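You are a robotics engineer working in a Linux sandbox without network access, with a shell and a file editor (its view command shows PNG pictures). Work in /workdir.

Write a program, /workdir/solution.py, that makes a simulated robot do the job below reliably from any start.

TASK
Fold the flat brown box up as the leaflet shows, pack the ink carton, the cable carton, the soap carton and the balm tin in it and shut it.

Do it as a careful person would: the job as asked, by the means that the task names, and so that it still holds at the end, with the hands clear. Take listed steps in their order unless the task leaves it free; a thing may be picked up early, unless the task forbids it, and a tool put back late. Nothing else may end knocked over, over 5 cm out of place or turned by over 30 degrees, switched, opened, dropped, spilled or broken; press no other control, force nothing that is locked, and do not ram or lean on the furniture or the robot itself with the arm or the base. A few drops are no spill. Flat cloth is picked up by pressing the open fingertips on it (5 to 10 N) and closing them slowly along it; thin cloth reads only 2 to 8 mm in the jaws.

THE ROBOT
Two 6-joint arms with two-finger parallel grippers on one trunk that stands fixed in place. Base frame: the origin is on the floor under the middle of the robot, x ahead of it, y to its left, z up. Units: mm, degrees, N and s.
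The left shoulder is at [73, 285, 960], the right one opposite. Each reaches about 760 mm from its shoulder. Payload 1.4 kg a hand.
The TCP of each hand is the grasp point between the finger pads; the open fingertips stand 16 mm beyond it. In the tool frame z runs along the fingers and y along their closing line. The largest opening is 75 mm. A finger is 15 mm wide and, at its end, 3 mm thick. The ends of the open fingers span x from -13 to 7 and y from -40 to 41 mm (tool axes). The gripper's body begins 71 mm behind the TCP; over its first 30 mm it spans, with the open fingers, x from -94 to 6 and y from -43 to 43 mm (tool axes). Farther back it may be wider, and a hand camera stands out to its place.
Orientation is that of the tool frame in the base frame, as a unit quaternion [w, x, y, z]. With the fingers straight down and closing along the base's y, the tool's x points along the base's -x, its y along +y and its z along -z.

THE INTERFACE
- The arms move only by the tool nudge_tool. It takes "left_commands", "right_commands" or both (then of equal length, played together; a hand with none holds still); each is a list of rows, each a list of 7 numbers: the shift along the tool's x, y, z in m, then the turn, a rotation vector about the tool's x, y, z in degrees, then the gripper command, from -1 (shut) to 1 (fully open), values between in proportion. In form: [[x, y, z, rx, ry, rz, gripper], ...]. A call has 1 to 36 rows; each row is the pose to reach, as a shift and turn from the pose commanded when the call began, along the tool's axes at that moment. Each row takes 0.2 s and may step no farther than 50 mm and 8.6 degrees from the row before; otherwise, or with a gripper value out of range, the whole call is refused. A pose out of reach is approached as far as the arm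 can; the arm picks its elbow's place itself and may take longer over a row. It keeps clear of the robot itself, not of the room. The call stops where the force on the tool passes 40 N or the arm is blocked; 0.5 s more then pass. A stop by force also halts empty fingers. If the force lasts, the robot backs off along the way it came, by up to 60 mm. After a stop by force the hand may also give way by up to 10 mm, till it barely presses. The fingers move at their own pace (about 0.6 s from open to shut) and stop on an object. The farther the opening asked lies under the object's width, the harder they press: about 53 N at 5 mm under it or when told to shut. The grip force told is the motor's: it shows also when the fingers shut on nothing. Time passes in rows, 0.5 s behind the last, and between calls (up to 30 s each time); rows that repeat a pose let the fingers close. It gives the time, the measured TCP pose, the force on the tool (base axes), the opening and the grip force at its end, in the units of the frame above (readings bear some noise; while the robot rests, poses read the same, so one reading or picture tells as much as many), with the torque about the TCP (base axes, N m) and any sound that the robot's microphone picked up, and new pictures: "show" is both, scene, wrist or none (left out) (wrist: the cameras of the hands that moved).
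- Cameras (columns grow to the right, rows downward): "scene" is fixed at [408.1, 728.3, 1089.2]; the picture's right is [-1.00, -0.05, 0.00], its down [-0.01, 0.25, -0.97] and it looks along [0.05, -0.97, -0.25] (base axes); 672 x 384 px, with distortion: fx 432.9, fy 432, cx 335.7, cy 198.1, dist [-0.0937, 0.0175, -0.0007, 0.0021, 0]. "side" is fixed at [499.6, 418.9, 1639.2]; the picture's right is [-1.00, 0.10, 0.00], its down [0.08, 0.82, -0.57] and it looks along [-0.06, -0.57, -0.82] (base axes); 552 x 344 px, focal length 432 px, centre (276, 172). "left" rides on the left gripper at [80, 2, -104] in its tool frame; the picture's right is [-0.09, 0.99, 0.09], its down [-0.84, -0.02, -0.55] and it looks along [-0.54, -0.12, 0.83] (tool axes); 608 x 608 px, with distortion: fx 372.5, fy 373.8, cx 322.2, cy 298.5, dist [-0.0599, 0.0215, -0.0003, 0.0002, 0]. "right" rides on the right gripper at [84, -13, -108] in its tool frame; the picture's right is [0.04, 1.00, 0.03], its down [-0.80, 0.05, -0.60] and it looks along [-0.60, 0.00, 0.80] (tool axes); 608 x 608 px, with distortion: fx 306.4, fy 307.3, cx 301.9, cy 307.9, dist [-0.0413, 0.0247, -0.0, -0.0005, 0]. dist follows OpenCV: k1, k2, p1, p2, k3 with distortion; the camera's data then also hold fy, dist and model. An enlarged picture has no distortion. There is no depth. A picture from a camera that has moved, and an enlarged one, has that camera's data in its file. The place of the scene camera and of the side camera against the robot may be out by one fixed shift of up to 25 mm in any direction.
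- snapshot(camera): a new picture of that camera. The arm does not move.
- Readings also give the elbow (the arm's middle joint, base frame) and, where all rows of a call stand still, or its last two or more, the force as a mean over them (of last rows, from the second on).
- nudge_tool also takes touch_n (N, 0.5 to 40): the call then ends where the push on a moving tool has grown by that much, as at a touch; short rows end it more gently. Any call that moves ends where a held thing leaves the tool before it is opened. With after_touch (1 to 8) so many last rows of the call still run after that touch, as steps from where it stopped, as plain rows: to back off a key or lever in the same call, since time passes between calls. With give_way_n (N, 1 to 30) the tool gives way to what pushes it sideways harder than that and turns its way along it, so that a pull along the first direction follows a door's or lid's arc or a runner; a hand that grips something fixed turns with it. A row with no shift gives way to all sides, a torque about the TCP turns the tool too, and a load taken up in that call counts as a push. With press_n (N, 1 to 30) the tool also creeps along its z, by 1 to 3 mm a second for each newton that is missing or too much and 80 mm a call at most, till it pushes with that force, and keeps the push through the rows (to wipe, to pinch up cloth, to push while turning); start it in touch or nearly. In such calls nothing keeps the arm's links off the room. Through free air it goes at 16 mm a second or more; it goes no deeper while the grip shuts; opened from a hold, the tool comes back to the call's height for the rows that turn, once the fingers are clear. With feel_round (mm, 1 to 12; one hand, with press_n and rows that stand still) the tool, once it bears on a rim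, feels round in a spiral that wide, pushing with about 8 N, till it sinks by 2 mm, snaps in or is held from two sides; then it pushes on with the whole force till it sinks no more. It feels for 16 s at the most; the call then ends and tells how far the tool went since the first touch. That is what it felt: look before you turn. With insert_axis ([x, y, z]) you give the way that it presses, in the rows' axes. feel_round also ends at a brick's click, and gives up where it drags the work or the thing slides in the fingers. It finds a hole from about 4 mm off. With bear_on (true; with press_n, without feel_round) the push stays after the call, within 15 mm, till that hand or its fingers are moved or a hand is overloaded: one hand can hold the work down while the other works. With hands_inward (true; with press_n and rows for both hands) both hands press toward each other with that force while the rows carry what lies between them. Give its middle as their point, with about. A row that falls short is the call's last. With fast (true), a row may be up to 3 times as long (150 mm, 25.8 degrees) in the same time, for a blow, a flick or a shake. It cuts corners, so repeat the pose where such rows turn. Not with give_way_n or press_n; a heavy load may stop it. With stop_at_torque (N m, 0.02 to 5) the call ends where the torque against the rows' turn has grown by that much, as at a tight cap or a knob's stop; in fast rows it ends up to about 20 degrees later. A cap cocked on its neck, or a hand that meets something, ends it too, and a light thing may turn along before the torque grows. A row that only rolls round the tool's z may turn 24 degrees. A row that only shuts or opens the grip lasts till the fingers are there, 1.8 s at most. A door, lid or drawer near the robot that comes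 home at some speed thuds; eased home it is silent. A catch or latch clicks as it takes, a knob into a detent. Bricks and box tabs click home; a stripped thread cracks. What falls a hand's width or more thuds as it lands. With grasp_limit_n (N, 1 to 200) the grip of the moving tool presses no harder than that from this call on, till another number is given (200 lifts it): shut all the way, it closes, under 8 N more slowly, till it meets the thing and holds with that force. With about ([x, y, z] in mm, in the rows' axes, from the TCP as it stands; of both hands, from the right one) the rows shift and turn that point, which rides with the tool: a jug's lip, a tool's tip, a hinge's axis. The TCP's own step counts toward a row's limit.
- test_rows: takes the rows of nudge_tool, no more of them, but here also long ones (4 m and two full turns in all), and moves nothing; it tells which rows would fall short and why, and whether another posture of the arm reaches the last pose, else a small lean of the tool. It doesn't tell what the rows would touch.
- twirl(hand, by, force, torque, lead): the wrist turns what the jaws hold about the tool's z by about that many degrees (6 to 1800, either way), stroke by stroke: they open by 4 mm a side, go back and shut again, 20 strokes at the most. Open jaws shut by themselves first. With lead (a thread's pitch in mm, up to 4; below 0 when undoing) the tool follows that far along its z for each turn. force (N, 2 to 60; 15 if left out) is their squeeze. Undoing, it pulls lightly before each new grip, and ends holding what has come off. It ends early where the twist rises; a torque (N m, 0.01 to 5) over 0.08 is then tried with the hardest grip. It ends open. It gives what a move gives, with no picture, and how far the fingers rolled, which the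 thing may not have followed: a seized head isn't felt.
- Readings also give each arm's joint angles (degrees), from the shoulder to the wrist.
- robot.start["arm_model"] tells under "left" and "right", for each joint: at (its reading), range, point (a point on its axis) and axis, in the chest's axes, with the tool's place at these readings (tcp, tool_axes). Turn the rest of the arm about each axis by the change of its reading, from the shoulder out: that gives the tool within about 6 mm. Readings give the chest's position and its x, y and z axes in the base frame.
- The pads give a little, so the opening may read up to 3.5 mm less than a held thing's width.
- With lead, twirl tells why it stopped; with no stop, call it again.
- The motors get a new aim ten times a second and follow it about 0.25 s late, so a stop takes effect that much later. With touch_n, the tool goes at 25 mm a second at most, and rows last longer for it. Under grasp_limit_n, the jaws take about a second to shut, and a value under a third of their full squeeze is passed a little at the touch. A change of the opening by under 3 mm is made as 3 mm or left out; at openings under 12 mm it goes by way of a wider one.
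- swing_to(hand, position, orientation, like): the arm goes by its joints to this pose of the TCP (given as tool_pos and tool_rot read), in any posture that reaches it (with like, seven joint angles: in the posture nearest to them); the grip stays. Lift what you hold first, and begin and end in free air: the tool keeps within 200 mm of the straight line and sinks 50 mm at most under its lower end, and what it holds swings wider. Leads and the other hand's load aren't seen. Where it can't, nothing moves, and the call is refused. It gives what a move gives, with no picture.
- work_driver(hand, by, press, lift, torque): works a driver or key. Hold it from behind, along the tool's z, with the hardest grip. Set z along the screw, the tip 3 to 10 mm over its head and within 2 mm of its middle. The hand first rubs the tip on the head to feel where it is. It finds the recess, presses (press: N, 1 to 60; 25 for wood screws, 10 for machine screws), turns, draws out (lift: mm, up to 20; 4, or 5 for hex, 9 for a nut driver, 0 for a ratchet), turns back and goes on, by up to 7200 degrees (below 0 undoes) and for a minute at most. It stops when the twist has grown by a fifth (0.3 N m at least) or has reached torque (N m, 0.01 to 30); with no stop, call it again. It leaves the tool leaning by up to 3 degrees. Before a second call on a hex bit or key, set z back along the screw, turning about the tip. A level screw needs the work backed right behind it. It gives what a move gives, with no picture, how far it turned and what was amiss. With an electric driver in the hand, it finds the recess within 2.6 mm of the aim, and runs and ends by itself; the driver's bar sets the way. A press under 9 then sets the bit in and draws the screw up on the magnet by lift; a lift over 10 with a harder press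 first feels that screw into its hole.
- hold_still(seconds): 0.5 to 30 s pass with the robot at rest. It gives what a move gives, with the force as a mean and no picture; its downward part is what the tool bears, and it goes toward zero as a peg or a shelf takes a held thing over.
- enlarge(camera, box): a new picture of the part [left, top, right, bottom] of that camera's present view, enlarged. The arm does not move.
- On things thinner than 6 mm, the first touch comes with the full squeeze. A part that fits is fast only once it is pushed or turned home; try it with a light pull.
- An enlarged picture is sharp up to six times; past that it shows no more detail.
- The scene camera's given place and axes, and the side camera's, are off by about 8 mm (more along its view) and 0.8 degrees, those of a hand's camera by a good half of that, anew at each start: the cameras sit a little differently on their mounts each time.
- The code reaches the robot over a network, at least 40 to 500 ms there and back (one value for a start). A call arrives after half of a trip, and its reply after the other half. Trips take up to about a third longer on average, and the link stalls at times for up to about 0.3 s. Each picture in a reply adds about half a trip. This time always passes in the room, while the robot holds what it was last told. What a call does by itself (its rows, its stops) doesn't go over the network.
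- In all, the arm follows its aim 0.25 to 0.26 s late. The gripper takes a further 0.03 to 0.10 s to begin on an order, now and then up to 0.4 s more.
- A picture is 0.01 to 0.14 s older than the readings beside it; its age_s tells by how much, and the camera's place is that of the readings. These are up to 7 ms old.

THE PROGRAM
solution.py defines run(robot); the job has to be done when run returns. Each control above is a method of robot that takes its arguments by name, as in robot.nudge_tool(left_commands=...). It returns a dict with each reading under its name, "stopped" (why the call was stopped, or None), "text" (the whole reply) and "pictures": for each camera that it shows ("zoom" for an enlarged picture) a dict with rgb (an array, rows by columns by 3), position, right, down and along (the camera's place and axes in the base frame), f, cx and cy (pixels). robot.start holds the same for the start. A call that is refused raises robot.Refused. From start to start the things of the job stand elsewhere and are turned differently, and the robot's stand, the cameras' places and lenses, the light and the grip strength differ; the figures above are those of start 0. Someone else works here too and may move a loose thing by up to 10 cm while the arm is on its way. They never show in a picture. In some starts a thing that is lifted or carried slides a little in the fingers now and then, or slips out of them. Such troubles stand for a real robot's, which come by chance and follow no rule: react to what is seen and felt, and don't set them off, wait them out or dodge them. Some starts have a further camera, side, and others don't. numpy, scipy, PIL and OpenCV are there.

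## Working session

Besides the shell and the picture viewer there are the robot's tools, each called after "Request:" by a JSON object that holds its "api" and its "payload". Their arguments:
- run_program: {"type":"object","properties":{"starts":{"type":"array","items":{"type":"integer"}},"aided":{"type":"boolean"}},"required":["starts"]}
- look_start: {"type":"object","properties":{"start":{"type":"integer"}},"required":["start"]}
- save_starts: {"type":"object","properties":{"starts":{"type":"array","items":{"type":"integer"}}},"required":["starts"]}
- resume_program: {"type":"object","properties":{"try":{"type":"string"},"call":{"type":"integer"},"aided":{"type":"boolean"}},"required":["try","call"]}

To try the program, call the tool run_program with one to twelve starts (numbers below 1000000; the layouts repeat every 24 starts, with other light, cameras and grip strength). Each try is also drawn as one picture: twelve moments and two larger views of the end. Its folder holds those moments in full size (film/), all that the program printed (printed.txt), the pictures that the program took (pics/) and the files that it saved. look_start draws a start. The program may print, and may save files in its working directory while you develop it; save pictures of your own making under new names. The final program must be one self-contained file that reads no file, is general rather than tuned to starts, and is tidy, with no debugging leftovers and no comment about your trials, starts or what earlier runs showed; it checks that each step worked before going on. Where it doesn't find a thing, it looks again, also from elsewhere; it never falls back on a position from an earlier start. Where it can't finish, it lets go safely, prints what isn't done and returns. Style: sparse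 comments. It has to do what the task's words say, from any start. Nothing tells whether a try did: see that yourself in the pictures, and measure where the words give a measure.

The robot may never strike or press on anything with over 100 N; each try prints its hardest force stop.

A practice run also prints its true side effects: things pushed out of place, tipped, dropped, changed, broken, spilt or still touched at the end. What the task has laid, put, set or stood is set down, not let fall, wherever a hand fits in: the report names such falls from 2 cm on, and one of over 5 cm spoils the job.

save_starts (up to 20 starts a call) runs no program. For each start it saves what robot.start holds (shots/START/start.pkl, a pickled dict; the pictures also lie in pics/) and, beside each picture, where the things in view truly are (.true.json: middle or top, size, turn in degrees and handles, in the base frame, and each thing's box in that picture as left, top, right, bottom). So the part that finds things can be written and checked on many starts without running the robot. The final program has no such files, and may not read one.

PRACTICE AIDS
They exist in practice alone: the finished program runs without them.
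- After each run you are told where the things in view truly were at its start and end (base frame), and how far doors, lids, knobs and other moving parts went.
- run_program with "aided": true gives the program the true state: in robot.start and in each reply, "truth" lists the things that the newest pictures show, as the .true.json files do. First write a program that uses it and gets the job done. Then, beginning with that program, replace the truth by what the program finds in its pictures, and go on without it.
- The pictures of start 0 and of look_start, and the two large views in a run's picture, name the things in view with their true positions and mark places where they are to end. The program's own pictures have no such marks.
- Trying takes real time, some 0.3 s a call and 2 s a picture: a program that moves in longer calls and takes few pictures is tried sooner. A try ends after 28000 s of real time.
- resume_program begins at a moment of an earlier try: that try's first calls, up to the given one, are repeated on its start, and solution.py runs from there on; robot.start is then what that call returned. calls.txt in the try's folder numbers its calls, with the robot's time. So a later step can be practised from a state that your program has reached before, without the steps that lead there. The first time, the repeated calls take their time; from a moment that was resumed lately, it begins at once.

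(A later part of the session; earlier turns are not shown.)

```bash
cd /workdir && cat src/a_math.py src/b_arm.py
```

```text
"""Folds a flat mailer box, packs four small goods into it and shuts it."""
import contextlib
import functools
import itertools
import re

import cv2
import numpy as np
from scipy.ndimage import gaussian_filter1d, map_coordinates
from scipy.optimize import least_squares
from scipy.spatial.transform import Rotation


class Failed(Exception):
    """A step did not work and cannot be put right."""


class Missed(Failed):
    """A step did not work, and can be tried again."""


# ---------------------------------------------------------------- geometry

X, Y, Z = np.eye(3)
norm = np.linalg.norm


def vec(*values):
    return np.array(values, float)


def unit(v):
    return np.asarray(v, float) / norm(v)


def sin(degrees):
    return np.sin(np.radians(degrees))


def cos(degrees):
    return np.cos(np.radians(degrees))


def atan(y, x):
    return np.degrees(np.arctan2(y, x))


def wrap(degrees, period=360):
    return (degrees + period / 2) % period - period / 2


def turn(rotation_vector):
    return cv2.Rodrigues(np.radians(np.asarray(rotation_vector, float)))[0]


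def turn_vector(R):
    return np.degrees(Rotation.from_matrix(R).as_rotvec())


def aim(fingers, closing):
    """Tool axes with z along `fingers` and y as near to `closing` as can be."""
    z = unit(fingers)
    y = unit(closing - z * (z @ closing))
    return np.c_[np.cross(y, z), y, z]


def block(xs, ys, zs):
    return np.array(list(itertools.product(xs, ys, zs)), float)


# ---------------------------------------------------------------- arms

LOW = vec(-148, -88, 2, -88, 2, -118)
HIGH = vec(173, 118, 175, 88, 178, 118)
STIFFNESS = vec(320, 340, 340, 10, 10, 10)
STICTION = vec(0.08, 0.33, 0.2, 0.7, 0.45, 0.6)
PLAY = vec(0.14, 0.06, 0, 0, 0.04, 0.07)
TCP = vec(44, 0, 166.3)
TIP = vec(0, 0, 16)
OPEN = 75.0
PLATFORM_X, PLATFORM_Z = 160, 845


def links(side, q):
    """Origin and axes of each link; the last is the TCP's."""
    p, R = vec(60, -300 * side, 960), turn(Z * side * q[0])
    out = [(p, R)]
    for shift, angle in (((20, 0, 0), q[1]), ((0, 0, 264), q[2]), ((-60, 0, 245), q[3])):
        p, R = p + R @ shift, R @ turn(Y * angle)
        out.append((p, R))
    p, R = p + R[:, 2] * 74, R @ turn(X * side * (q[4] - 90))
    out.append((p, R))
    R = R @ turn(Z * side * q[5])
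    return out + [(p + R @ TCP, R)]


def solve(side, p, R):
    """Joint angles for a TCP pose, or None where it is too far."""
    wrist = p - R @ TCP - (60, -300 * side, 960)
    heading = atan(wrist[1], wrist[0])
    M = turn(-Z * heading) @ R
    lean = np.degrees(np.arcsin(np.clip(-M[1, 2], -1, 1)))
    pitch = atan(M[0, 2], M[2, 2]) % 360
    r, z = norm(wrist[:2]) - 20 - 74 * sin(pitch), wrist[2] - 74 * cos(pitch)
    fore = np.hypot(245, 60)
    c = (r * r + z * z - 264 ** 2 - fore ** 2) / (2 * 264 * fore)
    if abs(c) > 1:
        return None
    bend = np.degrees(np.arccos(c))
    shoulder = atan(r, z) - atan(fore * sin(bend), 264 + fore * cos(bend))
    elbow = bend + atan(60, 245)
    return vec(side * heading, shoulder, elbow, pitch - shoulder - elbow, 90 + side * lean,
               side * atan(M[1, 0], M[1, 1]))


def tip_jacobian(side, q):
    frames = links(side, q)
    tip = frames[5][0] + frames[5][1] @ TIP
    axes = [R[:, k] * s for (_, R), k, s in zip(frames, (2, 1, 1, 1, 0, 2), (side, 1, 1, 1, side, side))]
    points = [p for p, _ in frames[:5]] + [frames[4][0]]
    return np.cross(axes, tip - np.array(points)).T / 1000


class Pose:
    """Where the fingertips are to be, how wide open, and the force they are to push with."""

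    def __init__(self, p, R, gap=0.0, push=(0, 0, 0)):
        self.p, self.R, self.gap, self.push = vec(*p), R, gap, vec(*push)

    def but(self, shift=0, **changes):
        return Pose(**{**vars(self), "p": self.p + shift, **changes})

    def towards(self, other, t):
        return Pose(self.p + (other.p - self.p) * t, self.R @ turn(turn_vector(self.R.T @ other.R) * t),
                    self.gap + (other.gap - self.gap) * t, self.push + (other.push - self.push) * t)


def hand_parts(pose):
    """Fingers, body, motor and camera as convex sets of points."""
    g = pose.gap / 2
    finger = np.vstack([block((-6, 6), (g, g + 2.5), [0]), block((-50, 6), (g, g + 16), [-47]),
                        block((-95, 6), (g, g + 24), (-68, -78))])
    wide = max(42, g + 24)
    parts = [finger, finger * (1, -1, 1), block((-95, 6), (-wide, wide), (-78, -102)),
             block((-76, -12), (-32, 32), (-102, -215)), block((-12, 102), (-22, 22), (-115, -150))]
    return [pose.p + part @ pose.R.T for part in parts]


HAND = np.vstack(hand_parts(Pose(TIP, np.eye(3), 50)) + [block((-76, -12), (-32, 32), (-130, -160, -190))])


class Arm:
    def __init__(self, name, side):
        self.name, self.side = name, side
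        self.offsets, self.base, self.mount = np.zeros(6), np.zeros(3), np.zeros(6)
        self.lead, self.slack = np.zeros(6), np.zeros(6)
        self.gains = np.ones(3)
        self.q = self.goal = self.commanded = None
        self.adrift = False

    def read(self, reply):
        w, x, y, z = reply[self.name + "_tool_rot"]
        self.reading = vec(*reply[self.name + "_tool_pos"]), Rotation.from_quat([x, y, z, w]).as_matrix()
        q = np.delete(reply[self.name + "_joint angles"], 2)
        finer = solve(self.side, *self.reading)
        if finer is not None and abs(finer - q).max() < 1:
            q = finer
        if self.q is not None:
            self.slack = np.clip(self.slack + self.q - q, -PLAY, PLAY)
        self.q = q
        self.gap = reply[self.name + "_finger_gap"]
        self.force = vec(*reply[self.name + "_wrist_force"])

    def pose_at(self, q, gap=0.0):
        p, R = links(self.side, q + self.offsets)[5]
        return Pose(p + R @ TIP + self.base, R, gap)

    @property
    def now(self):
        return self.pose_at(self.q + self.slack, self.gap)

    @property
    def astray(self):
        return self.now.p - self.goal.p

    @property
    def load(self):
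        """The force that the fingertips exert, from how far the joints trail their command."""
        lag = solve(self.side, *self.commanded) - self.q - self.lead
        give = np.degrees(tip_jacobian(self.side, self.q) / STIFFNESS)
        return np.linalg.lstsq((give / (STICTION + 0.1)).T, lag / (STICTION + 0.1), rcond=None)[0]

    def joints(self, pose):
        q = solve(self.side, pose.p - pose.R @ TIP - self.base, pose.R)
        return None if q is None else q - self.offsets

    def margin(self, pose):
        """Room left to the nearest joint limit, to a stretched elbow and to the robot's platform."""
        q = self.joints(pose)
        if q is None:
            return -99
        p, R = links(self.side, q)[5]
        x, _, z = (p + HAND @ R.T).T
        return min((q - LOW).min(), (HIGH - q).min(), (q[2] - 22) / 2, np.maximum(x - PLATFORM_X, z - PLATFORM_Z).min())

    def between(self, a, b, t):
        """The pose at which each joint has turned that part of its way from a to b."""
        first, last = self.joints(a), self.joints(b)
        if first is None or last is None:
            raise Missed(f"the {self.name} hand cannot reach {np.round(b.p)}")
        return self.pose_at(first + t * (last - first), a.towards(b, t).gap)

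    def stretch(self, pose, rise=0):
        """`pose`, with the fingers pointed away from the shoulder as far as it takes to get there."""
        across = unit(np.cross(pose.p - (60, -300 * self.side, 0), Z))
        tilted = [pose.but(R=turn(across * pitch) @ pose.R) for pitch in range(0, 56, 5)]
        return max(tilted, key=lambda p: min(6, self.margin(p), self.margin(p.but(rise * Z))))

    def command_for(self, pose, before):
        """The TCP pose to ask for, so that the soft joints end at `pose` with its push."""
        q = self.joints(pose)
        self.lead = np.clip(self.lead + 1.5 * (q - self.joints(before)), -STICTION, STICTION)
        load = np.degrees(tip_jacobian(self.side, q).T @ pose.push / STIFFNESS)
        return links(self.side, np.clip(q + self.lead + load, LOW + 0.7, HIGH - 0.7))[5]

    def rows(self, poses):
        p0, R0 = self.commanded
        out = []
        for pose in poses:
            last, step = Pose(*self.commanded), Pose(*self.command_for(pose, self.goal))
            step = last.towards(step, 1 / max(1, norm(step.p - last.p) / 48, norm(turn_vector(last.R.T @ step.R)) / 8))
            self.commanded = p, R = step.p, step.R
            self.goal = pose
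            grip = np.clip(pose.gap / OPEN * 2 - 1, -1, 1)
            out.append([float(v) for v in (*R0.T @ (p - p0) / 1000, *turn_vector(R0.T @ R), grip)])
        return out

    def resync(self, reading):
        self.commanded = reading
        self.goal = self.pose_at(self.q, self.goal.gap if self.goal else self.gap)
        self.lead = np.zeros(6)


class Body:
    """Both arms, moved through fingertip poses."""

    def __init__(self, robot):
        self.robot, self.clicks = robot, 0
        self.arms = self.left, self.right = Arm("left", -1), Arm("right", 1)
        self.take(robot.start)
        for arm in self.arms:
            arm.resync(arm.reading)

    def take(self, reply):
        self.reply = reply
        self.clicks += reply["text"].count("click")
        for arm in self.arms:
            arm.read(reply)

    def move(self, paths, speed=150, ease=True, rest=0, carrying=False, **options):
        """Takes each arm through its poses in step."""
        paths = {arm: [path] if isinstance(path, Pose) else list(path) for arm, path in paths.items()}
        legs = max(map(len, paths.values()))
        paths = {arm: [arm.goal] + path + path[-1:] * (legs - len(path)) for arm, path in paths.items()}
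        lengths = [max(self.row_count(path[i], path[i + 1], speed) for path in paths.values()) for i in range(legs)]
        marks = np.r_[0, np.cumsum(lengths)]
        tail = [t for t in (0.9, 0.35, 0.08) if ease and t < marks[-1] - 0.2] + [0]
        ticks = np.linspace(0, marks[-1] - tail[0], int(np.ceil(marks[-1] - tail[0])) + 1)[1:]
        ticks = np.interp(np.r_[ticks, marks[-1] - vec(*tail[1:], *[0] * rest)], marks, range(legs + 1))
        rows = {}
        for arm, path in paths.items():
            rows[arm] = [path[i].towards(path[i + 1], t - i) for t in ticks for i in [min(int(t), legs - 1)]]
            if min(map(arm.margin, rows[arm])) < min(0.5, arm.margin(arm.goal) - 1):
                raise Missed(f"the {arm.name} hand cannot reach {np.round(min(rows[arm], key=arm.margin).p)}")
        self.play(rows, carrying, options)

    def play(self, rows, carrying, options):
        """Sends the rows. Card that gives way in the jaws stops a call, which slackens both arms; then both go on."""
        stops, goals = 0, {arm: arm.goal for arm in self.arms}
        while any(rows.values()):
            still = {arm: arm.reading for arm in self.arms if all(norm(pose.p - arm.goal.p) < 1 for pose in rows.get(arm, []))}
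            self.take(self.robot.nudge_tool(**{arm.name + "_commands": arm.rows(rows[arm][:36]) for arm in rows}, **options))
            stop = self.reply["stopped"] or "".join(re.findall(r"\w+ hand out of reach", self.reply["text"]))
            if not stop:
                rows = {arm: poses[36:] for arm, poses in rows.items()}
                continue
            done, count, stops = int(re.search(r"\d+|$", stop)[0] or 1) - 1, max(map(len, rows.values())), stops + 1
            for arm in self.arms if self.reply["stopped"] else rows:
                arm.resync(still.get(arm, arm.reading))
                arm.adrift = True
            rows = {arm: rows.get(arm, [goals[arm]] * count)[done:] for arm in self.arms}
            if carrying or stops > 4 or "left the tool" not in stop:
                raise Missed(stop)

    def anchor(self, arm):
        """After a stop the commanded pose is only roughly known; a swing in free air makes it exact again."""
        if arm.adrift:
            p, R = arm.commanded
            x, y, z, w = Rotation.from_matrix(R).as_quat().tolist()
            with contextlib.suppress(self.robot.Refused):
                self.take(self.robot.swing_to(hand=arm.name, position=p.tolist(), orientation=[w, x, y, z],
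                                              like=np.insert(arm.q, 2, 0).tolist()))
                arm.adrift = False

    @staticmethod
    def row_count(a, b, speed):
        swing = norm(turn_vector(a.R.T @ b.R)) / min(6.5, 2 + speed / 20) + norm(b.push - a.push) / 3
        return max(norm(b.p - a.p) / (0.2 * speed), swing, abs(b.gap - a.gap) / min(25, 0.4 * speed), 1e-3)

    def travel(self, goals, **options):
        """Goes to each goal by turning the joints evenly."""
        for arm in goals:
            self.anchor(arm)
        self.move({arm: [arm.between(arm.goal, goal, t / 8) for t in range(1, 9)] for arm, goal in goals.items()}, 200, **options)

    def other(self, arm):
        return self.arms[arm.side < 0]

    def look(self, *arms):
        return [View(self.robot.snapshot(camera=arm.name)["pictures"][arm.name], arm, self.other(arm)) for arm in arms]

    def grip(self, arm, force):
        arm.goal = arm.goal.but(gap=0.0)
        self.move({arm: arm.goal}, grasp_limit_n=force)
        return arm.gap
```

```bash
cd /workdir && cat tools/ed.py tools/b.sh tools/full.txt tools/f.sh && cat src/dbg.py && cat tools/plan.py
```

```text
def sub(f,*pairs):
    f='/workdir/src/'+f+'.py'; s=open(f).read()
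    for a,b in zip(pairs[::2],pairs[1::2]):
        if isinstance(a,tuple):
            i=s.index(a[0]); k=s.index(a[1],i) if a[1] else len(s); s=s[:i]+b+s[k:]
        else:
            assert s.count(a)==1,(f,a,s.count(a)); s=s.replace(a,b)
    open(f,'w').write(s)
#!/bin/bash
# tools/b.sh [run call] < tail   : builds solution.py (debug); with run+call embeds that saved state
cd /workdir; cat > /tmp/tail.py; cat src/[a-e]_*.py src/dbg.py /tmp/tail.py > solution.py
[ -n "$1" ] && python -c "
import base64,zlib;print('STATE=',base64.b64encode(zlib.compress(open('runs/$1/st_$2.pkl','rb').read())))" >> solution.py
python -m py_compile solution.py
def run(robot): debug(robot,whole,MARKS)
#!/bin/bash
# tools/f.sh prefix starts... : events
p=$1; shift; for s in "$@"; do echo "== $s"; grep -E '^## (>|EXC|MISS|PRINT|.* end )' /workdir/runs/${p}_start$s/out.txt | grep -v -E 'roll_front.*(left the tool|click)' | sed -E "s/S[LR](8[7-9]|90)\?? //g; s/e[FB][LR](8[6-9]|90)\?? //g; s/stopped in row [0-9]+ //; s/; the command.*//; s/the held thing //; s/row [0-9]+ \(//; s/Not done.*//" | cut -c4-${C:-130} | tail -${N:-9}; done
# ---------------------------------------------------------------- DEBUG
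import builtins, pickle, sys, traceback, time, base64, zlib
np.set_printoptions(precision=1,suppress=True,linewidth=220)
def log(*a): builtins.print(*a,file=open('out.txt','a'))
def print(*a): log('## PRINT',*a); builtins.print(*a)
SHORT={'left side':'SL','right side':'SR','left front ear':'eFL','right front ear':'eFR','left back ear':'eBL','right back ear':'eBR','front wall':'F','wall top':'T','inner wall':'I','back wall':'B','lid':'L','lid flap':'fl','left lid wing':'wL','right lid wing':'wR'}
MINE={('side',-1):'SL',('side',1):'SR',('ear',-1,-1):'eFL',('ear',1,-1):'eFR',('ear',-1,1):'eBL',('ear',1,1):'eBR','front':'F','top':'T','inner':'I','back':'B','lid':'L','flap':'fl',('wing',-1):'wL',('wing',1):'wR'}
def ii(v): return ','.join(str(int(round(x))) for x in v)
def freeze(o,top=False):
    if isinstance(o,Arm) and not top: return ('@arm',o.side)
    if type(o).__name__=='View': return ('@obj','View',{k:freeze(v) for k,v in vars(o).items() if k not in('raw','hidden','votes')})
    if hasattr(o,'__dict__') and type(o).__name__ in globals(): return ('@obj',type(o).__name__,{k:freeze(v) for k,v in vars(o).items()})
    if isinstance(o,list): return [freeze(x) for x in o]
    if isinstance(o,dict): return {k:freeze(v) for k,v in o.items()}
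    return o
def thaw(o,b):
    if isinstance(o,tuple) and o and isinstance(o[0],str) and o[0]=='@arm': return b.arms[o[1]>0]
    if isinstance(o,tuple) and o and isinstance(o[0],str) and o[0]=='@obj':
        x=object.__new__(globals()[o[1]]); vars(x).update(thaw(o[2],b)); return x
    if isinstance(o,list): return [thaw(x,b) for x in o]
    if isinstance(o,dict): return {k:thaw(v,b) for k,v in o.items()}
    return o
class Spy:
    def __init__(s,r,n=0): s.r=r; s.start=r.start; s.Refused=r.Refused; s.n=n; s.T={}; s.job=None; s.upd(r.start); s.t=0; s.keep(r.start,'start')
    def upd(s,r):
        s.fresh={t['name'].replace('flat brown box ',''):t for t in r.get('truth',[])}; s.T.update(s.fresh)
    def keep(s,r,tag):
        e={a:b for a,b in r.items() if a!='pictures'}; e['pictures']={a:{c:d for c,d in b.items() if c!='rgb'} for a,b in r.get('pictures',{}).items()}; e['n']=s.n; e['tag']=tag
        if s.job and e['pictures']: e['state']=s.state()
        pickle.dump(e,open('log.pkl','ab'))
    def state(s):
        j=s.job; return dict(n=s.n,arms=[freeze(a,True)[2] for a in j.body.arms],job={k:freeze(v) for k,v in vars(j).items() if k!='body' and not callable(v)})
    def truth(s,all=False):
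        b=s.T.get('flat brown box')
        return (ii([*b['centre'],b['yaw'],b['tilt']]) if b else '')+' '+' '.join(f"{v}{s.T[n]['now']:.0f}"+'?'*(n not in s.fresh) for n,v in SHORT.items() if n in (s.T if all else s.fresh) and abs(s.T[n]['now'])>1.5)
    def mark(s,name):
        pickle.dump(s.state(),open(f'st_{s.n}.pkl','wb')); log('##',s.n,f'{s.t:.0f}s',name,'|',s.truth(True))
    def __getattr__(s,name):
        def f(**k):
            r=getattr(s.r,name)(**k); s.n+=1; s.upd(r); s.t=r.get('t',s.t)
            st=[f.name for f in traceback.extract_stack() if f.filename.endswith('solution.py')]; tag='/'.join([x for x in st if x not in('run','f','move','play','main','<genexpr>','<lambda>','w','go','debug','<listcomp>')][-2:])
            o=[]
            if 'left_tool_pos' in r and s.job:
                for a in s.job.body.arms:
                    a.read(r)
                    if a.name+'_commands' in k or k.get('hand')==a.name:
                        B=s.job.box; R,p=(B.R,B.p) if B else (np.eye(3),0)
                        o+=[a.name[0].upper(),ii(R.T@(a.now.p-p)),'d',ii(R.T@(a.now.p-a.goal.p)),'f',ii(R.T@a.load),'g%.0f'%a.gap]
            if o: log(s.n,tag,*o,'|',s.truth())
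            for l in r['text'].split('\n'):
                if 'left_tool_pos' in r and not l.startswith(('t:','left_','right_','chest','left joints','right joints','stops so','picture')) and 'mean' not in l[:40]: log('## >',s.n,tag,l.replace('out of reach, approached as far as the arm can','OOR')[:130])
            s.keep(r,tag)
            return r
        return f
STATE=None; SPY=None
final_run=run; RealJob=Job
def whole(j,b,l,r):
    global Job,Body
    watch(j); Job=lambda body:j; Body=lambda robot:b; final_run(SPY)
def debug(robot,go,marked=()):
    global SPY
    st=STATE and pickle.loads(zlib.decompress(base64.b64decode(STATE)))
    SPY=Spy(robot,st['n'] if st else 0)
    if 'left_tool_pos' not in SPY.start: SPY.start=SPY.hold_still(seconds=0.5)
    b=Body(SPY); j=SPY.job=Job(b)
    if st:
        for a,d in zip(b.arms,st['arms']): vars(a).update(thaw(d,b))
        vars(j).update(thaw(st['job'],b))
    def wrapped(name):
        fn=getattr(j,name)
        def w(*a,**k):
            r=fn(*a,**k); SPY.mark(name+'('+','.join(str(getattr(x,'name',x))[:12] for x in a if isinstance(x,(int,float,str)) or hasattr(x,'name'))+')'+(f'={r}' if isinstance(r,(bool,np.bool_)) else '')); return r
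        setattr(j,name,w)
    for name in marked: wrapped(name)
    try: go(j,b,*b.arms)
    except Exception: log('## EXC',traceback.format_exc().strip().split('\n')[-1],[(f.name,f.lineno) for f in traceback.extract_tb(sys.exc_info()[2])][1:]); builtins.print('exception')
    SPY.mark('end')
def boxerr(j):
    t=SPY.T.get('flat brown box')
    if t:
        e=np.r_[j.box.p-[*t['centre'][:2],t['foot_top_z'][0]],wrap(j.box.state[5]-t['yaw'])]
        if not hasattr(j,'e0'): j.e0=e
        log('## box',ii(j.box.state[[0,1,2,5]]),'err',e-j.e0,'sup %.2f'%getattr(j.box,'support',0),' '.join(f'{v}{j.box[n]:.0f}/{SPY.T[k]["now"]:.0f}' for n,v in MINE.items() for k in SPY.fresh if SHORT.get(k)==v and abs(j.box[n]-SPY.T[k]['now'])>5))
def cheat(j):
    t=SPY.T['flat brown box']; j.box.state[[0,1,5]]=np.r_[t['centre'][:2],t['yaw']]+j.e0[[0,1,3]]
def cheat2(j):
    cheat(j); inv={v:n for n,v in SHORT.items()}
    for n,v in MINE.items():
        if inv[v] in SPY.T: j.box[n]=SPY.T[inv[v]]['now']
def goodlog(j,name):
    t=SPY.T.get(name); g=j.goods[name]; b=SPY.T['flat brown box']
    if t: log('## good',name,ii(g.p),'err',ii([*(g.p-[*t['centre'][:2],t['foot_top_z'][0]]-j.e0[:3]),wrap(g.yaw-t['yaw']-j.e0[3],180)*(not g.round)]),'tilt',t.get('tilt'),'?'*(name not in SPY.fresh),'inbox',ii(turn(-Z*b['yaw'])@(vec(*t['centre'])-b['centre'])))
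def watch(j):
    loc,sh,sv,rt=j.locate,j.shift,j.survey,j.retreat
    def survey():
        r=sv(); vars(j).pop('e0',0); boxerr(j); return r
    def retreat(*a,**k): log('## MISS',SPY.n,repr(sys.exc_info()[1])); return rt(*a,**k)
    j.survey,j.retreat=survey,retreat
    def locate(*a,**k):
        r=loc(*a,**k)
        if 'flat brown box' not in SPY.T: log('## box',SPY.n,ii(j.box.state[[0,1,2,5]]),'sup %.2f'%getattr(j.box,'support',0),' '.join(f'{v}{j.box[n]:.0f}' for n,v in MINE.items() if abs(j.box[n])>2.5))
        boxerr(j); return r
    def shift(name,places):
        r=sh(name,places)
        if 'flat brown box' in SPY.T: goodlog(j,name)
        else: log('## good',name,ii(j.goods[name].p))
        return r
    j.locate,j.shift=locate,shift
MARKS=['take_stock','shift','pull','search','locate','lay_out','tip_forward','fold_side','fold_ear','raise_front','roll_front','raise_lid','hem','pack','fold_flap','lower_lid','shut']
import sys; sys.path.insert(0,'/workdir/tools')
from dry import *
import dry as D
def load(s):
    f=f'/tmp/sv{s}.pkl'
    if not os.path.exists(f):
        j,V,T=survey(f'025_start{s}' if s<12 else sorted(glob.glob(f'runs/*_start{s}/st_24.pkl'))[0].split('/')[1]); tb=Table(V,j.box); P=Plan(V,j.box.p[2]+18); G={n:P.find(n,tb) for n in GOODS}
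        tb.forget(j.box.outlines()+[g.outline() for g in G.values()]); tb.views=tb.seen=tb.colours=None
        pickle.dump(freeze([j.box,tb,G]),open(f,'wb'))
    j,b,l,r=dry(400); j.box,j.table,j.goods=thaw(pickle.load(open(f,'rb')),b); b.robot.quiet=True
    for a in b.arms: a.goal=j.rest(a)
    return j,b,l,r
if __name__=='__main__':
  D.clear=lambda j,p:((99,''),{})
  ims=[]
  for s in map(int,sys.argv[1:]):
    j,b,l,r=load(s); tb=j.table; im=np.full(tb.taken.shape+(3,),90,'u1'); im[tb.inset(tb.points)<0]=30; im[tb.taken>0]=(0,0,160); out=[]
    P=lambda o,c:cv2.polylines(im,[tb.cells(x) for x in o],True,c)
    P(j.box.outlines(),(60,120,160)); P([g.outline() for g in j.goods.values()],(0,255,255))
    j.locate=lambda *a:j.look_from([OVERVIEW]); b.look=lambda *a:[]; j.spot=lambda n,*a:j.goods[n]
    def carry(good,g,spin,place,end):
        out.append(f'{good.name[:4]}:{g.arm.name[0]} t{g.tilt} r{g.roll} s{spin:.0f}>{end:.0f}'+'!'*(g.room<20)); w=good.width; good.width=0; Packer.carry(j,good,g,spin,place,end); good.width=w; j.goods[good.name]=place
        if j.box['front']<45: P([place.outline()],(0,255,0)); P([np.array([good.p,place.p])],(255,255,255))
    j.carry=carry; b.grip=lambda a,f:47
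    mv=j.move
    def pull(g):
        seen=[]
        j.move=lambda p,*a,**k:(seen.append(p),mv(p,*a,**k)); Packer.pull(j,g); j.move=mv; a,c=[list(p.values())[0] for p in seen if isinstance(list(p.values())[0],list)][0]
        j.goods[g.name]=Good(g.name,g.p+c.p-a.p,g.yaw,g.scale); out.append(f'PULL {g.name[:4]} {ii(c.p-a.p)}'); P([j.goods[g.name].outline()],(255,0,255))
    j.pull=pull; t0=time.time()
    try:
        t=j.workplace(); P(t.outlines(),(255,160,60)); out.append(f'@{ii(t.p[:2])} aw{j.awkward(t):.0f}'); j.clear_for(t); out.append('|')
        j.box=Box((348,15,t.p[2],0,0,-90,90,90,90,44,10,0,*[90,0,88,88]*2)); j.pack()
    except Failed as e: out.append('FAILED '+str(e)+str([f.name for f in traceback.extract_tb(sys.exc_info()[2])]))
    print(s,'; '.join(out),'%.0fs %.0fs'%(b.robot.t,time.time()-t0)); ims.append(im.transpose(1,0,2)[::-1,::-1].copy())
  mont(ims,4,480)
```

```bash
cd /workdir && cat src/c_see.py
```

```text
# ---------------------------------------------------------------- the box
# Its frame: origin under the middle of the base, x along the front wall to the right, y towards the lid.

def mirrored(*half):
    return [*half, *[(-x, y) for x, y in half[::-1]]]


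def make_panels():
    """Name: parent, a point on the crease, the way in which the panel leaves it, outline."""
    panels = {
        "base": (None, (0, 0), Y, mirrored((96.5, -66.5), (96.5, 66.7))),
        "front": ("base", (0, -66.5), -Y, mirrored((97.3, -116.5), (97.3, -72), (96, -66.5))),
        "top": ("front", (0, -116.5), -Y, mirrored((93.2, -123.3), (93.5, -116.5))),
        "inner": ("top", (0, -123.3), -Y, mirrored((36.5, -170.9), (39, -174), (68.5, -174), (71, -170.9),
                                                   (90.7, -170.9), (93.2, -123.3))),
        "back": ("base", (0, 66.7), Y, mirrored((96.4, 66.7), (96.4, 116.8))),
        "lid": ("back", (0, 116.8), Y, mirrored((93, 116.8), (93, 240))),
        "flap": ("lid", (0, 240), Y, mirrored((88, 240), (76.2, 281.5))),
    }
    for s in (-1, 1):
        def outline(points, end=1):
            return [(s * x, end * y) for x, y in points][::s * end]

        panels["side", s] = ("base", (96.5 * s, 0), s * X,
                             outline([(96.5, -63.3), (146.5, -63.3), (146.5, 63.3), (96.5, 63.3)]))
        panels["wing", s] = ("lid", (92 * s, 0), s * X, outline(
            [(92, 123.3), (104, 128), (117, 140), (128, 157), (134.5, 170), (134.5, 218), (92, 234.6)]))
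        for end in (-1, 1):
            panels["ear", s, end] = (("side", s), (0, 63.3 * end), end * Y, outline(
                [(99.6, 63.3), (144.5, 63.3), (144.5, 102.4), (134.5, 122.4), (99.6, 122.4)], end))
    return panels


def dotted(outline, step=3):
    """Points along an outline, and the outward direction at each."""
    points, outward = [], []
    for p, q in zip(outline, outline[1:] + outline[:1]):
        p, q = vec(*p, 0), vec(*q, 0)
        count = int(norm(q - p) / step) + 1
        points += [p + (q - p) * (k + 0.5) / count for k in range(count)]
        outward += [np.cross(unit(q - p), Z)] * count
    return np.array(points), np.array(outward)


CARD = 3.0
CENTRE = vec(0, 45, 0)
PANELS = make_panels()
NAMES = list(PANELS)
SLOTS = [[(x, -57), (x + 36.5, -57), (x + 36.5, -61.7), (x, -61.7)] for x in (35, -71.5)]
LOOPS = [dotted(outline) for outline in [PANELS["base"][3], *SLOTS, *[PANELS[name][3] for name in NAMES[1:]]]]
EDGE, OUTWARD = (np.vstack(part) for part in zip(*LOOPS))
LOOP = np.repeat(range(len(LOOPS)), [len(points) for points, _ in LOOPS])
OWNER = np.maximum(LOOP - len(SLOTS), 0)


class Box:
    """State: x, y, z, two tilts, yaw, and the angle of each crease."""

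    def __init__(self, state):
        self.state = np.r_[state, np.zeros(5 + len(NAMES) - len(state))]

    def __getitem__(self, name):
        return self.state[5 + NAMES.index(name)]

    def __setitem__(self, name, angle):
        self.state[5 + NAMES.index(name)] = angle

    @property
    def p(self):
        return self.state[:3]

    @property
    def R(self):
        return turn((*self.state[3:5], 0)) @ turn(Z * self.state[5])

    def at(self, p, R, gap=0.0, push=(0, 0, 0), point=(0, 0, 0)):
        """The pose that brings `point` (tool axes, from between the fingertips) to p in the box's frame."""
        return Pose(self.p + self.R @ (vec(*p) - R @ point), self.R @ R, gap, self.R @ push)

    def on_lid(self, p, R, gap=0.0, push=(0, 0, 0), point=(0, 0, 0)):
        """As `at`, but from the lid's crease, in axes that are the box's while the lid is upright."""
        tip = turn(X * (self["back"] + self["lid"] - 90))
        return self.at(self.spot("lid", 0, 116.8) + tip @ p, tip @ R, gap, tip @ push, point)

    def towards(self, other, t):
        """Part of the way to another place, turning about the blank's centre of weight."""
        box = Box(self.state)
        box.state[5] += t * wrap(other.state[5] - self.state[5])
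        box.state[:3] = (1 - t) * (self.p + self.R @ CENTRE) + t * (other.p + other.R @ CENTRE) - box.R @ CENTRE
        return box

    def folded(self, **angles):
        box = Box(self.state)
        for name, angle in angles.items():
            box[name] = angle
        return box

    def tipped(self, angle):
        """Tipped forward over the foot of the front wall."""
        box = Box(self.state)
        box.state[3:5] = angle * self.R[:2, 0]
        box.state[:3] += (self.R - box.R) @ (0, -68, 0)
        return box

    def frames(self):
        frames = {"base": (self.R, self.p)}
        for name, angle in zip(NAMES[1:], self.state[6:]):
            parent, crease, way, _ = PANELS[name]
            (R, p), crease = frames[parent], vec(*crease, CARD / 2)
            folded = R @ turn((way[1] * angle, -way[0] * angle, 0))
            frames[name] = folded, p + (R - folded) @ crease
        return frames

    def spot(self, name, x, y, z=CARD / 2):
        """Where a point of the flat blank has got to, in the box's frame."""
        R, p = self.frames()[name]
        return self.R.T @ (p + R @ (x, y, z) - self.p)

    def outlines(self):
        return [np.pad(PANELS[name][3], ((0, 0), (0, 1))) @ R.T + p for name, (R, p) in self.frames().items()]

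    def place(self, points, owners):
        R, p = map(np.array, zip(*self.frames().values()))
        return np.einsum("nij,nj->ni", R[owners], points) + p[owners]


# ---------------------------------------------------------------- cameras

def arm_parts(arm):
    frames = links(arm.side, arm.q + arm.offsets)
    joints = [p + arm.base for p, _ in frames[1:5]] + [frames[4][0] + arm.base - 55 * frames[3][1][:, 0]]
    cube = block(*[(-36, 36)] * 3)
    return hand_parts(arm.now) + [np.vstack([a + cube, b + cube]) for a, b in zip(joints, joints[1:])]


class View:
    """A picture from a hand's camera."""

    def __init__(self, picture, arm, other):
        self.arm, self.q, self.raw = arm, arm.q + arm.slack, picture["rgb"]
        self.focal = vec(picture["f"], picture.get("fy", picture["f"]))
        self.centre, self.dist = vec(picture["cx"], picture["cy"]), picture.get("dist", np.zeros(5))
        p, R = arm.reading
        self.seat = R.T @ (picture["position"] - p) - TIP, R.T @ np.c_[picture["right"], picture["down"], picture["along"]]
        self.locate()
        self.hidden = np.zeros(self.raw.shape[:2], np.uint8)
        for part in hand_parts(arm.now)[:4] + arm_parts(other):
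            if self.faces(part).any():
                hull = cv2.convexHull(self.project(part).astype(np.int32))
                margin = 5 * self.focal[0] / norm(part - self.p, axis=1).mean() + 3
                cv2.fillConvexPoly(self.hidden, hull, 1)
                cv2.polylines(self.hidden, [hull], True, 1, int(2 * margin))

    def locate(self):
        hand = self.arm.pose_at(self.q)
        self.p = hand.p + hand.R @ (self.seat[0] + self.arm.mount[:3])
        self.R = hand.R @ turn(self.arm.mount[3:]) @ self.seat[1]

    def faces(self, points):
        rays = points - self.p
        return rays @ self.R[:, 2] > 0.5 * norm(rays, axis=-1)

    def project(self, points):
        local = (points - self.p) @ self.R
        xy = local[..., :2] / np.maximum(local[..., 2:], 0.3 * norm(local, axis=-1, keepdims=True))
        r2 = np.minimum((xy ** 2).sum(-1, keepdims=True), 3)
        k1, k2, p1, p2, _ = self.dist
        skew = vec(p2, p1)
        return self.centre + self.focal * (xy * (1 + k1 * r2 + k2 * r2 ** 2 + 2 * (xy @ skew)[..., None]) + r2 * skew)

    def sees(self, points):
        return self.faces(points) & (sample(1 - self.hidden, self.project(points)) > 0)

    def colours(self):
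        """The picture, balanced so that the table is grey."""
        return cv2.GaussianBlur(self.raw.astype(np.float32), (0, 0), 0.8) * self.arm.gains.astype(np.float32)

    def votes(self):
        return (2.0 * is_card(self.colours()) - 1) * (1 - self.hidden)


def sample(image, pixels):
    found = cv2.remap(image, pixels.astype(np.float32).reshape(len(pixels), -1, 2), None, cv2.INTER_LINEAR)
    return found.reshape(pixels.shape[:-1] + image.shape[2:])


def grid(xs, ys, z, step):
    x, y = np.meshgrid(np.arange(*xs, step), np.arange(*ys, step))
    return np.stack([x, y, np.full(x.shape, z)], -1).astype(float)


def is_card(colours):
    r, g, b = np.moveaxis(np.log(colours + 3), -1, 0)
    return (r - b > 0.33) & (r - b < 1.2) & (g - b > 0.33 * (r - b)) & (g - b < 0.8 * (r - b))


def balance(arm, views, z):
    table = grid((300, 680), (-240, 420), z, 4)
    pixels = np.vstack([sample(cv2.blur(view.raw, (3, 3)), view.project(table))[view.sees(table)] for view in views]) + 1.0
    warmth = np.log(pixels[:, 0] / pixels[:, 2])
    pixels = pixels[warmth < np.percentile(warmth, 15) + 0.25]
    arm.gains = 128 / np.median(pixels[pixels.sum(1) > np.median(pixels.sum(1))], axis=0)


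def find_edges(view, feature, points, outward, along, radius, least=2.0):
    """Looks across projected edges for the place where `feature` ends; gives pixels, normals and which were found."""
    pixels = view.project(points)
    normals = (view.project(points + along) - pixels) @ [[0, -1], [1, 0]]
    normals /= norm(normals, axis=1, keepdims=True) + 1e-9
    normals *= np.sign(((view.project(points + outward) - pixels) * normals).sum(1, keepdims=True))
    steps = np.arange(-radius - 4, radius + 4.5)
    lines = pixels[:, None] + steps[:, None] * normals[:, None]
    values = sample(feature, lines)
    fall = -gaussian_filter1d(values, 1.0, axis=1, order=1)
    usable = gaussian_filter1d(sample(1.0 - view.hidden, lines), 1.5, axis=1, mode="constant") > 0.98
    usable &= np.roll(values, -2, 1) < 0.6 * np.roll(values, 3, 1)
    best = (fall * usable * np.exp(-0.35 * (steps / radius) ** 2)).argmax(1).clip(1, len(steps) - 2)
    before, peak, after = (fall[range(len(best)), best + k] for k in (-1, 0, 1))
    shift = steps[best] + np.clip((before - after) / (2 * (before - 2 * peak + after) - 1e-6), -1, 1)
    return pixels + shift[:, None] * normals, normals, (peak > least) & usable[range(len(best)), best]


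def silhouette(view, box):
    """Edge points on the faces turned to the camera, and the numbers of those that stand against the background."""
    points, outward, up = (box.place(EDGE + shift, OWNER) for shift in (0, OUTWARD, Z))
    local = EDGE + np.outer(((view.p - points) * (up - points)).sum(1) > 0, CARD * Z)
    outward, points = outward - points, box.place(local, OWNER)
    pixels, covered = view.project(points), np.zeros_like(view.hidden)
    for k in range(len(LOOPS)):
        cv2.fillPoly(covered, [(pixels[LOOP == k] * 8).astype(np.int32)], int(not 0 < k <= len(SLOTS)), shift=3)
    away = view.project(points + outward) - pixels
    beyond = pixels + 2.5 * away / (norm(away, axis=1, keepdims=True) + 1e-9)
    return local, np.flatnonzero(view.sees(points) & (sample(covered, beyond) == 0)), covered


def descend(errors, state, prior, spread, scale):
    """Robust Gauss-Newton steps on the entries that have a spread; gives the state and its information."""
    free = np.flatnonzero(spread)
    state = state.copy()
    for _ in range(2):
        now = errors(state)
        slopes = np.array([errors(state + 0.05 * step) - now for step in np.eye(len(state))[free]]).T / 0.05
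        change = np.zeros(len(free))
        for _ in range(6):
            weights = 1 / (scale ** 2 + (now + slopes @ change) ** 2) / 4
            information = slopes.T * weights @ slopes + np.diag(spread[free] ** -2.0)
            change = -np.linalg.solve(information, slopes.T @ (weights * now) + (state - prior)[free] / spread[free] ** 2)
        state[free] += change
    return state, information


def fit_box(views, box, spread, radii=(20, 10, 5, 3)):
    """The box near `box` whose outline matches the pictures, with how much of each panel's outline was found."""
    features = [view.colours() @ np.float32([1, 0, -1]) for view in views]
    fitted = Box(box.state)
    for radius in radii:
        matches, shown = [], np.zeros(len(NAMES))
        for view, feature in zip(views, features):
            local, chosen, _ = silhouette(view, fitted)
            if len(chosen):
                local, owners, out = local[chosen], OWNER[chosen], OUTWARD[chosen]
                points, outward, along = (fitted.place(local + shift, owners) for shift in (0, out, np.cross(Z, out)))
                pixels, normals, found = find_edges(view, feature, points, outward - points, along - points, radius)
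                matches.append((view, local[found], owners[found], pixels[found], normals[found]))
                shown += np.bincount(owners, minlength=len(NAMES))

        def errors(state):
            return np.concatenate([[]] + [((view.project(Box(state).place(local, owners)) - pixels) * normals).sum(1)
                                          for view, local, owners, pixels, normals in matches])

        fitted.state, fitted.information = descend(errors, fitted.state, box.state, spread.state, max(radius / 5, 0.7))
    owners = np.concatenate([[]] + [match[2] for match in matches]).astype(int)
    fitted.shown = shown
    fitted.found = np.bincount(owners[abs(errors(fitted.state)) < 1 + len(views) / 2], minlength=len(NAMES))
    fitted.support = fitted.found.sum() / (shown.sum() + 10)
    return fitted


def guess_box(views, box, yaws):
    """For each yaw, the place where the box covers most that is brown; the best first."""
    step, half, z = 4, 90, box.p[2]
    table = grid((-240, 1040), (-760, 760), z, step)
    seen = [view.sees(table) for view in views]
    votes = [sample(view.votes, view.project(table)) * mask / (sum(seen) + 0.5) for view, mask in zip(views, seen)]
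    layers = list(zip(views, votes)) if box.state[6:].any() else [(views[0], sum(votes))]
    guesses = []
    for yaw in yaws:
        guess, scores = Box((*box.p, 0, 0, yaw, *box.state[6:])), 0
        for view, layer in layers:
            shape = np.zeros((2 * half + 1, 2 * half + 1), np.float32)
            for outline in guess.outlines():
                shadow = view.p + (outline - view.p) * (view.p[2] - z) / np.maximum(view.p[2] - outline[:, 2:], 20)
                cv2.fillPoly(shape, [np.round((shadow - box.p)[:, :2] / step + half).astype(np.int32)], 1)
            scores = scores + cv2.matchTemplate(np.float32(layer), shape, cv2.TM_CCORR)
        _, score, _, (column, row) = cv2.minMaxLoc(scores)
        guess.state[:3] = table[row + half, column + half]
        guesses.append((score, guess))
    return [guess for _, guess in sorted(guesses, key=lambda option: -option[0])]


def overlap(views, box):
    """The brown pixels that the box would cover, less the others."""
    total = 0
    for view in views:
        covered = np.zeros_like(view.hidden)
        for outline in box.outlines():
            cv2.fillPoly(covered, [view.project(outline).astype(np.int32)], 1)
        total += view.votes[covered > 0].sum()
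    return total


def scan_crease(views, box, name):
    """The box with that crease at the angle which explains the pictures best."""
    options = [Box(box.state) for _ in range(34)]
    for option, angle in zip(options, range(-4, 132, 4)):
        option[name] = angle
    return max(options, key=lambda option: overlap(views, option) - 4 * abs(option[name] - box[name]))


def sight_blank(views, box, radii):
    """Where each picture by itself puts the flat blank, for those that show it well."""
    fits = [(view, fit_box([view], box, Box((25, 25, 15, 3, 3, 5)), radii)) for view in views]
    return [(view, fit) for view, fit in fits if fit.support > 0.55 and fit.found.sum() > 60]


def calibrate(arms, rounds):
    """Finds the joint, base and camera offsets with which all sightings of each round agree; gives the last box."""
    spread = np.tile(vec(0.7, 0.7, 0.7, 3, 3, 3, 10, 10, 5, 4, 4, 4, 0.4, 0.4, 0.4), 2)
    wobble = np.diag(vec(0.6, 0.6, 0.6, 0.15, 0.15, 0.15) ** 2)
    start = np.concatenate([np.r_[arm.offsets, arm.base, arm.mount] for arm in arms] + [[rounds[0][0].z]] +
                           [sightings[0].flat for sightings in rounds])

    def errors(x):
        for arm, values in zip(arms, x[:30].reshape(2, 15)):
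            arm.offsets, arm.base, arm.mount = values[:6], values[6:9], values[9:]
        out = [x[:30] / spread]
        for sightings, (px, py, yaw) in zip(rounds, x[31:].reshape(-1, 3)):
            for seen in sightings:
                view = seen.view
                view.locate()
                twist = np.degrees(cv2.Rodrigues(view.R @ seen.R @ turn(-Z * yaw))[0].ravel())
                out.append(seen.weight @ np.r_[view.p + view.R @ seen.p - (px, py, x[30]), twist])
        return np.concatenate(out)

    for seen in itertools.chain(*rounds):
        seen.weight = np.linalg.inv(np.linalg.cholesky(seen.covariance + wobble))
    x = least_squares(errors, start, loss="soft_l1", max_nfev=15).x
    x = least_squares(errors, x, loss="cauchy", f_scale=2.5, max_nfev=15).x
    errors(x)
    return Box((x[-3], x[-2], x[30], 0, 0, x[-1]))


class Sighting:
    """The blank's pose in the axes of the camera that saw it."""

    def __init__(self, view, fit):
        self.view, self.p, self.R = view, view.R.T @ (fit.p - view.p), view.R.T @ fit.R
        self.z, self.flat, self.covariance = fit.p[2], fit.state[[0, 1, 5]], np.linalg.inv(fit.information)
```

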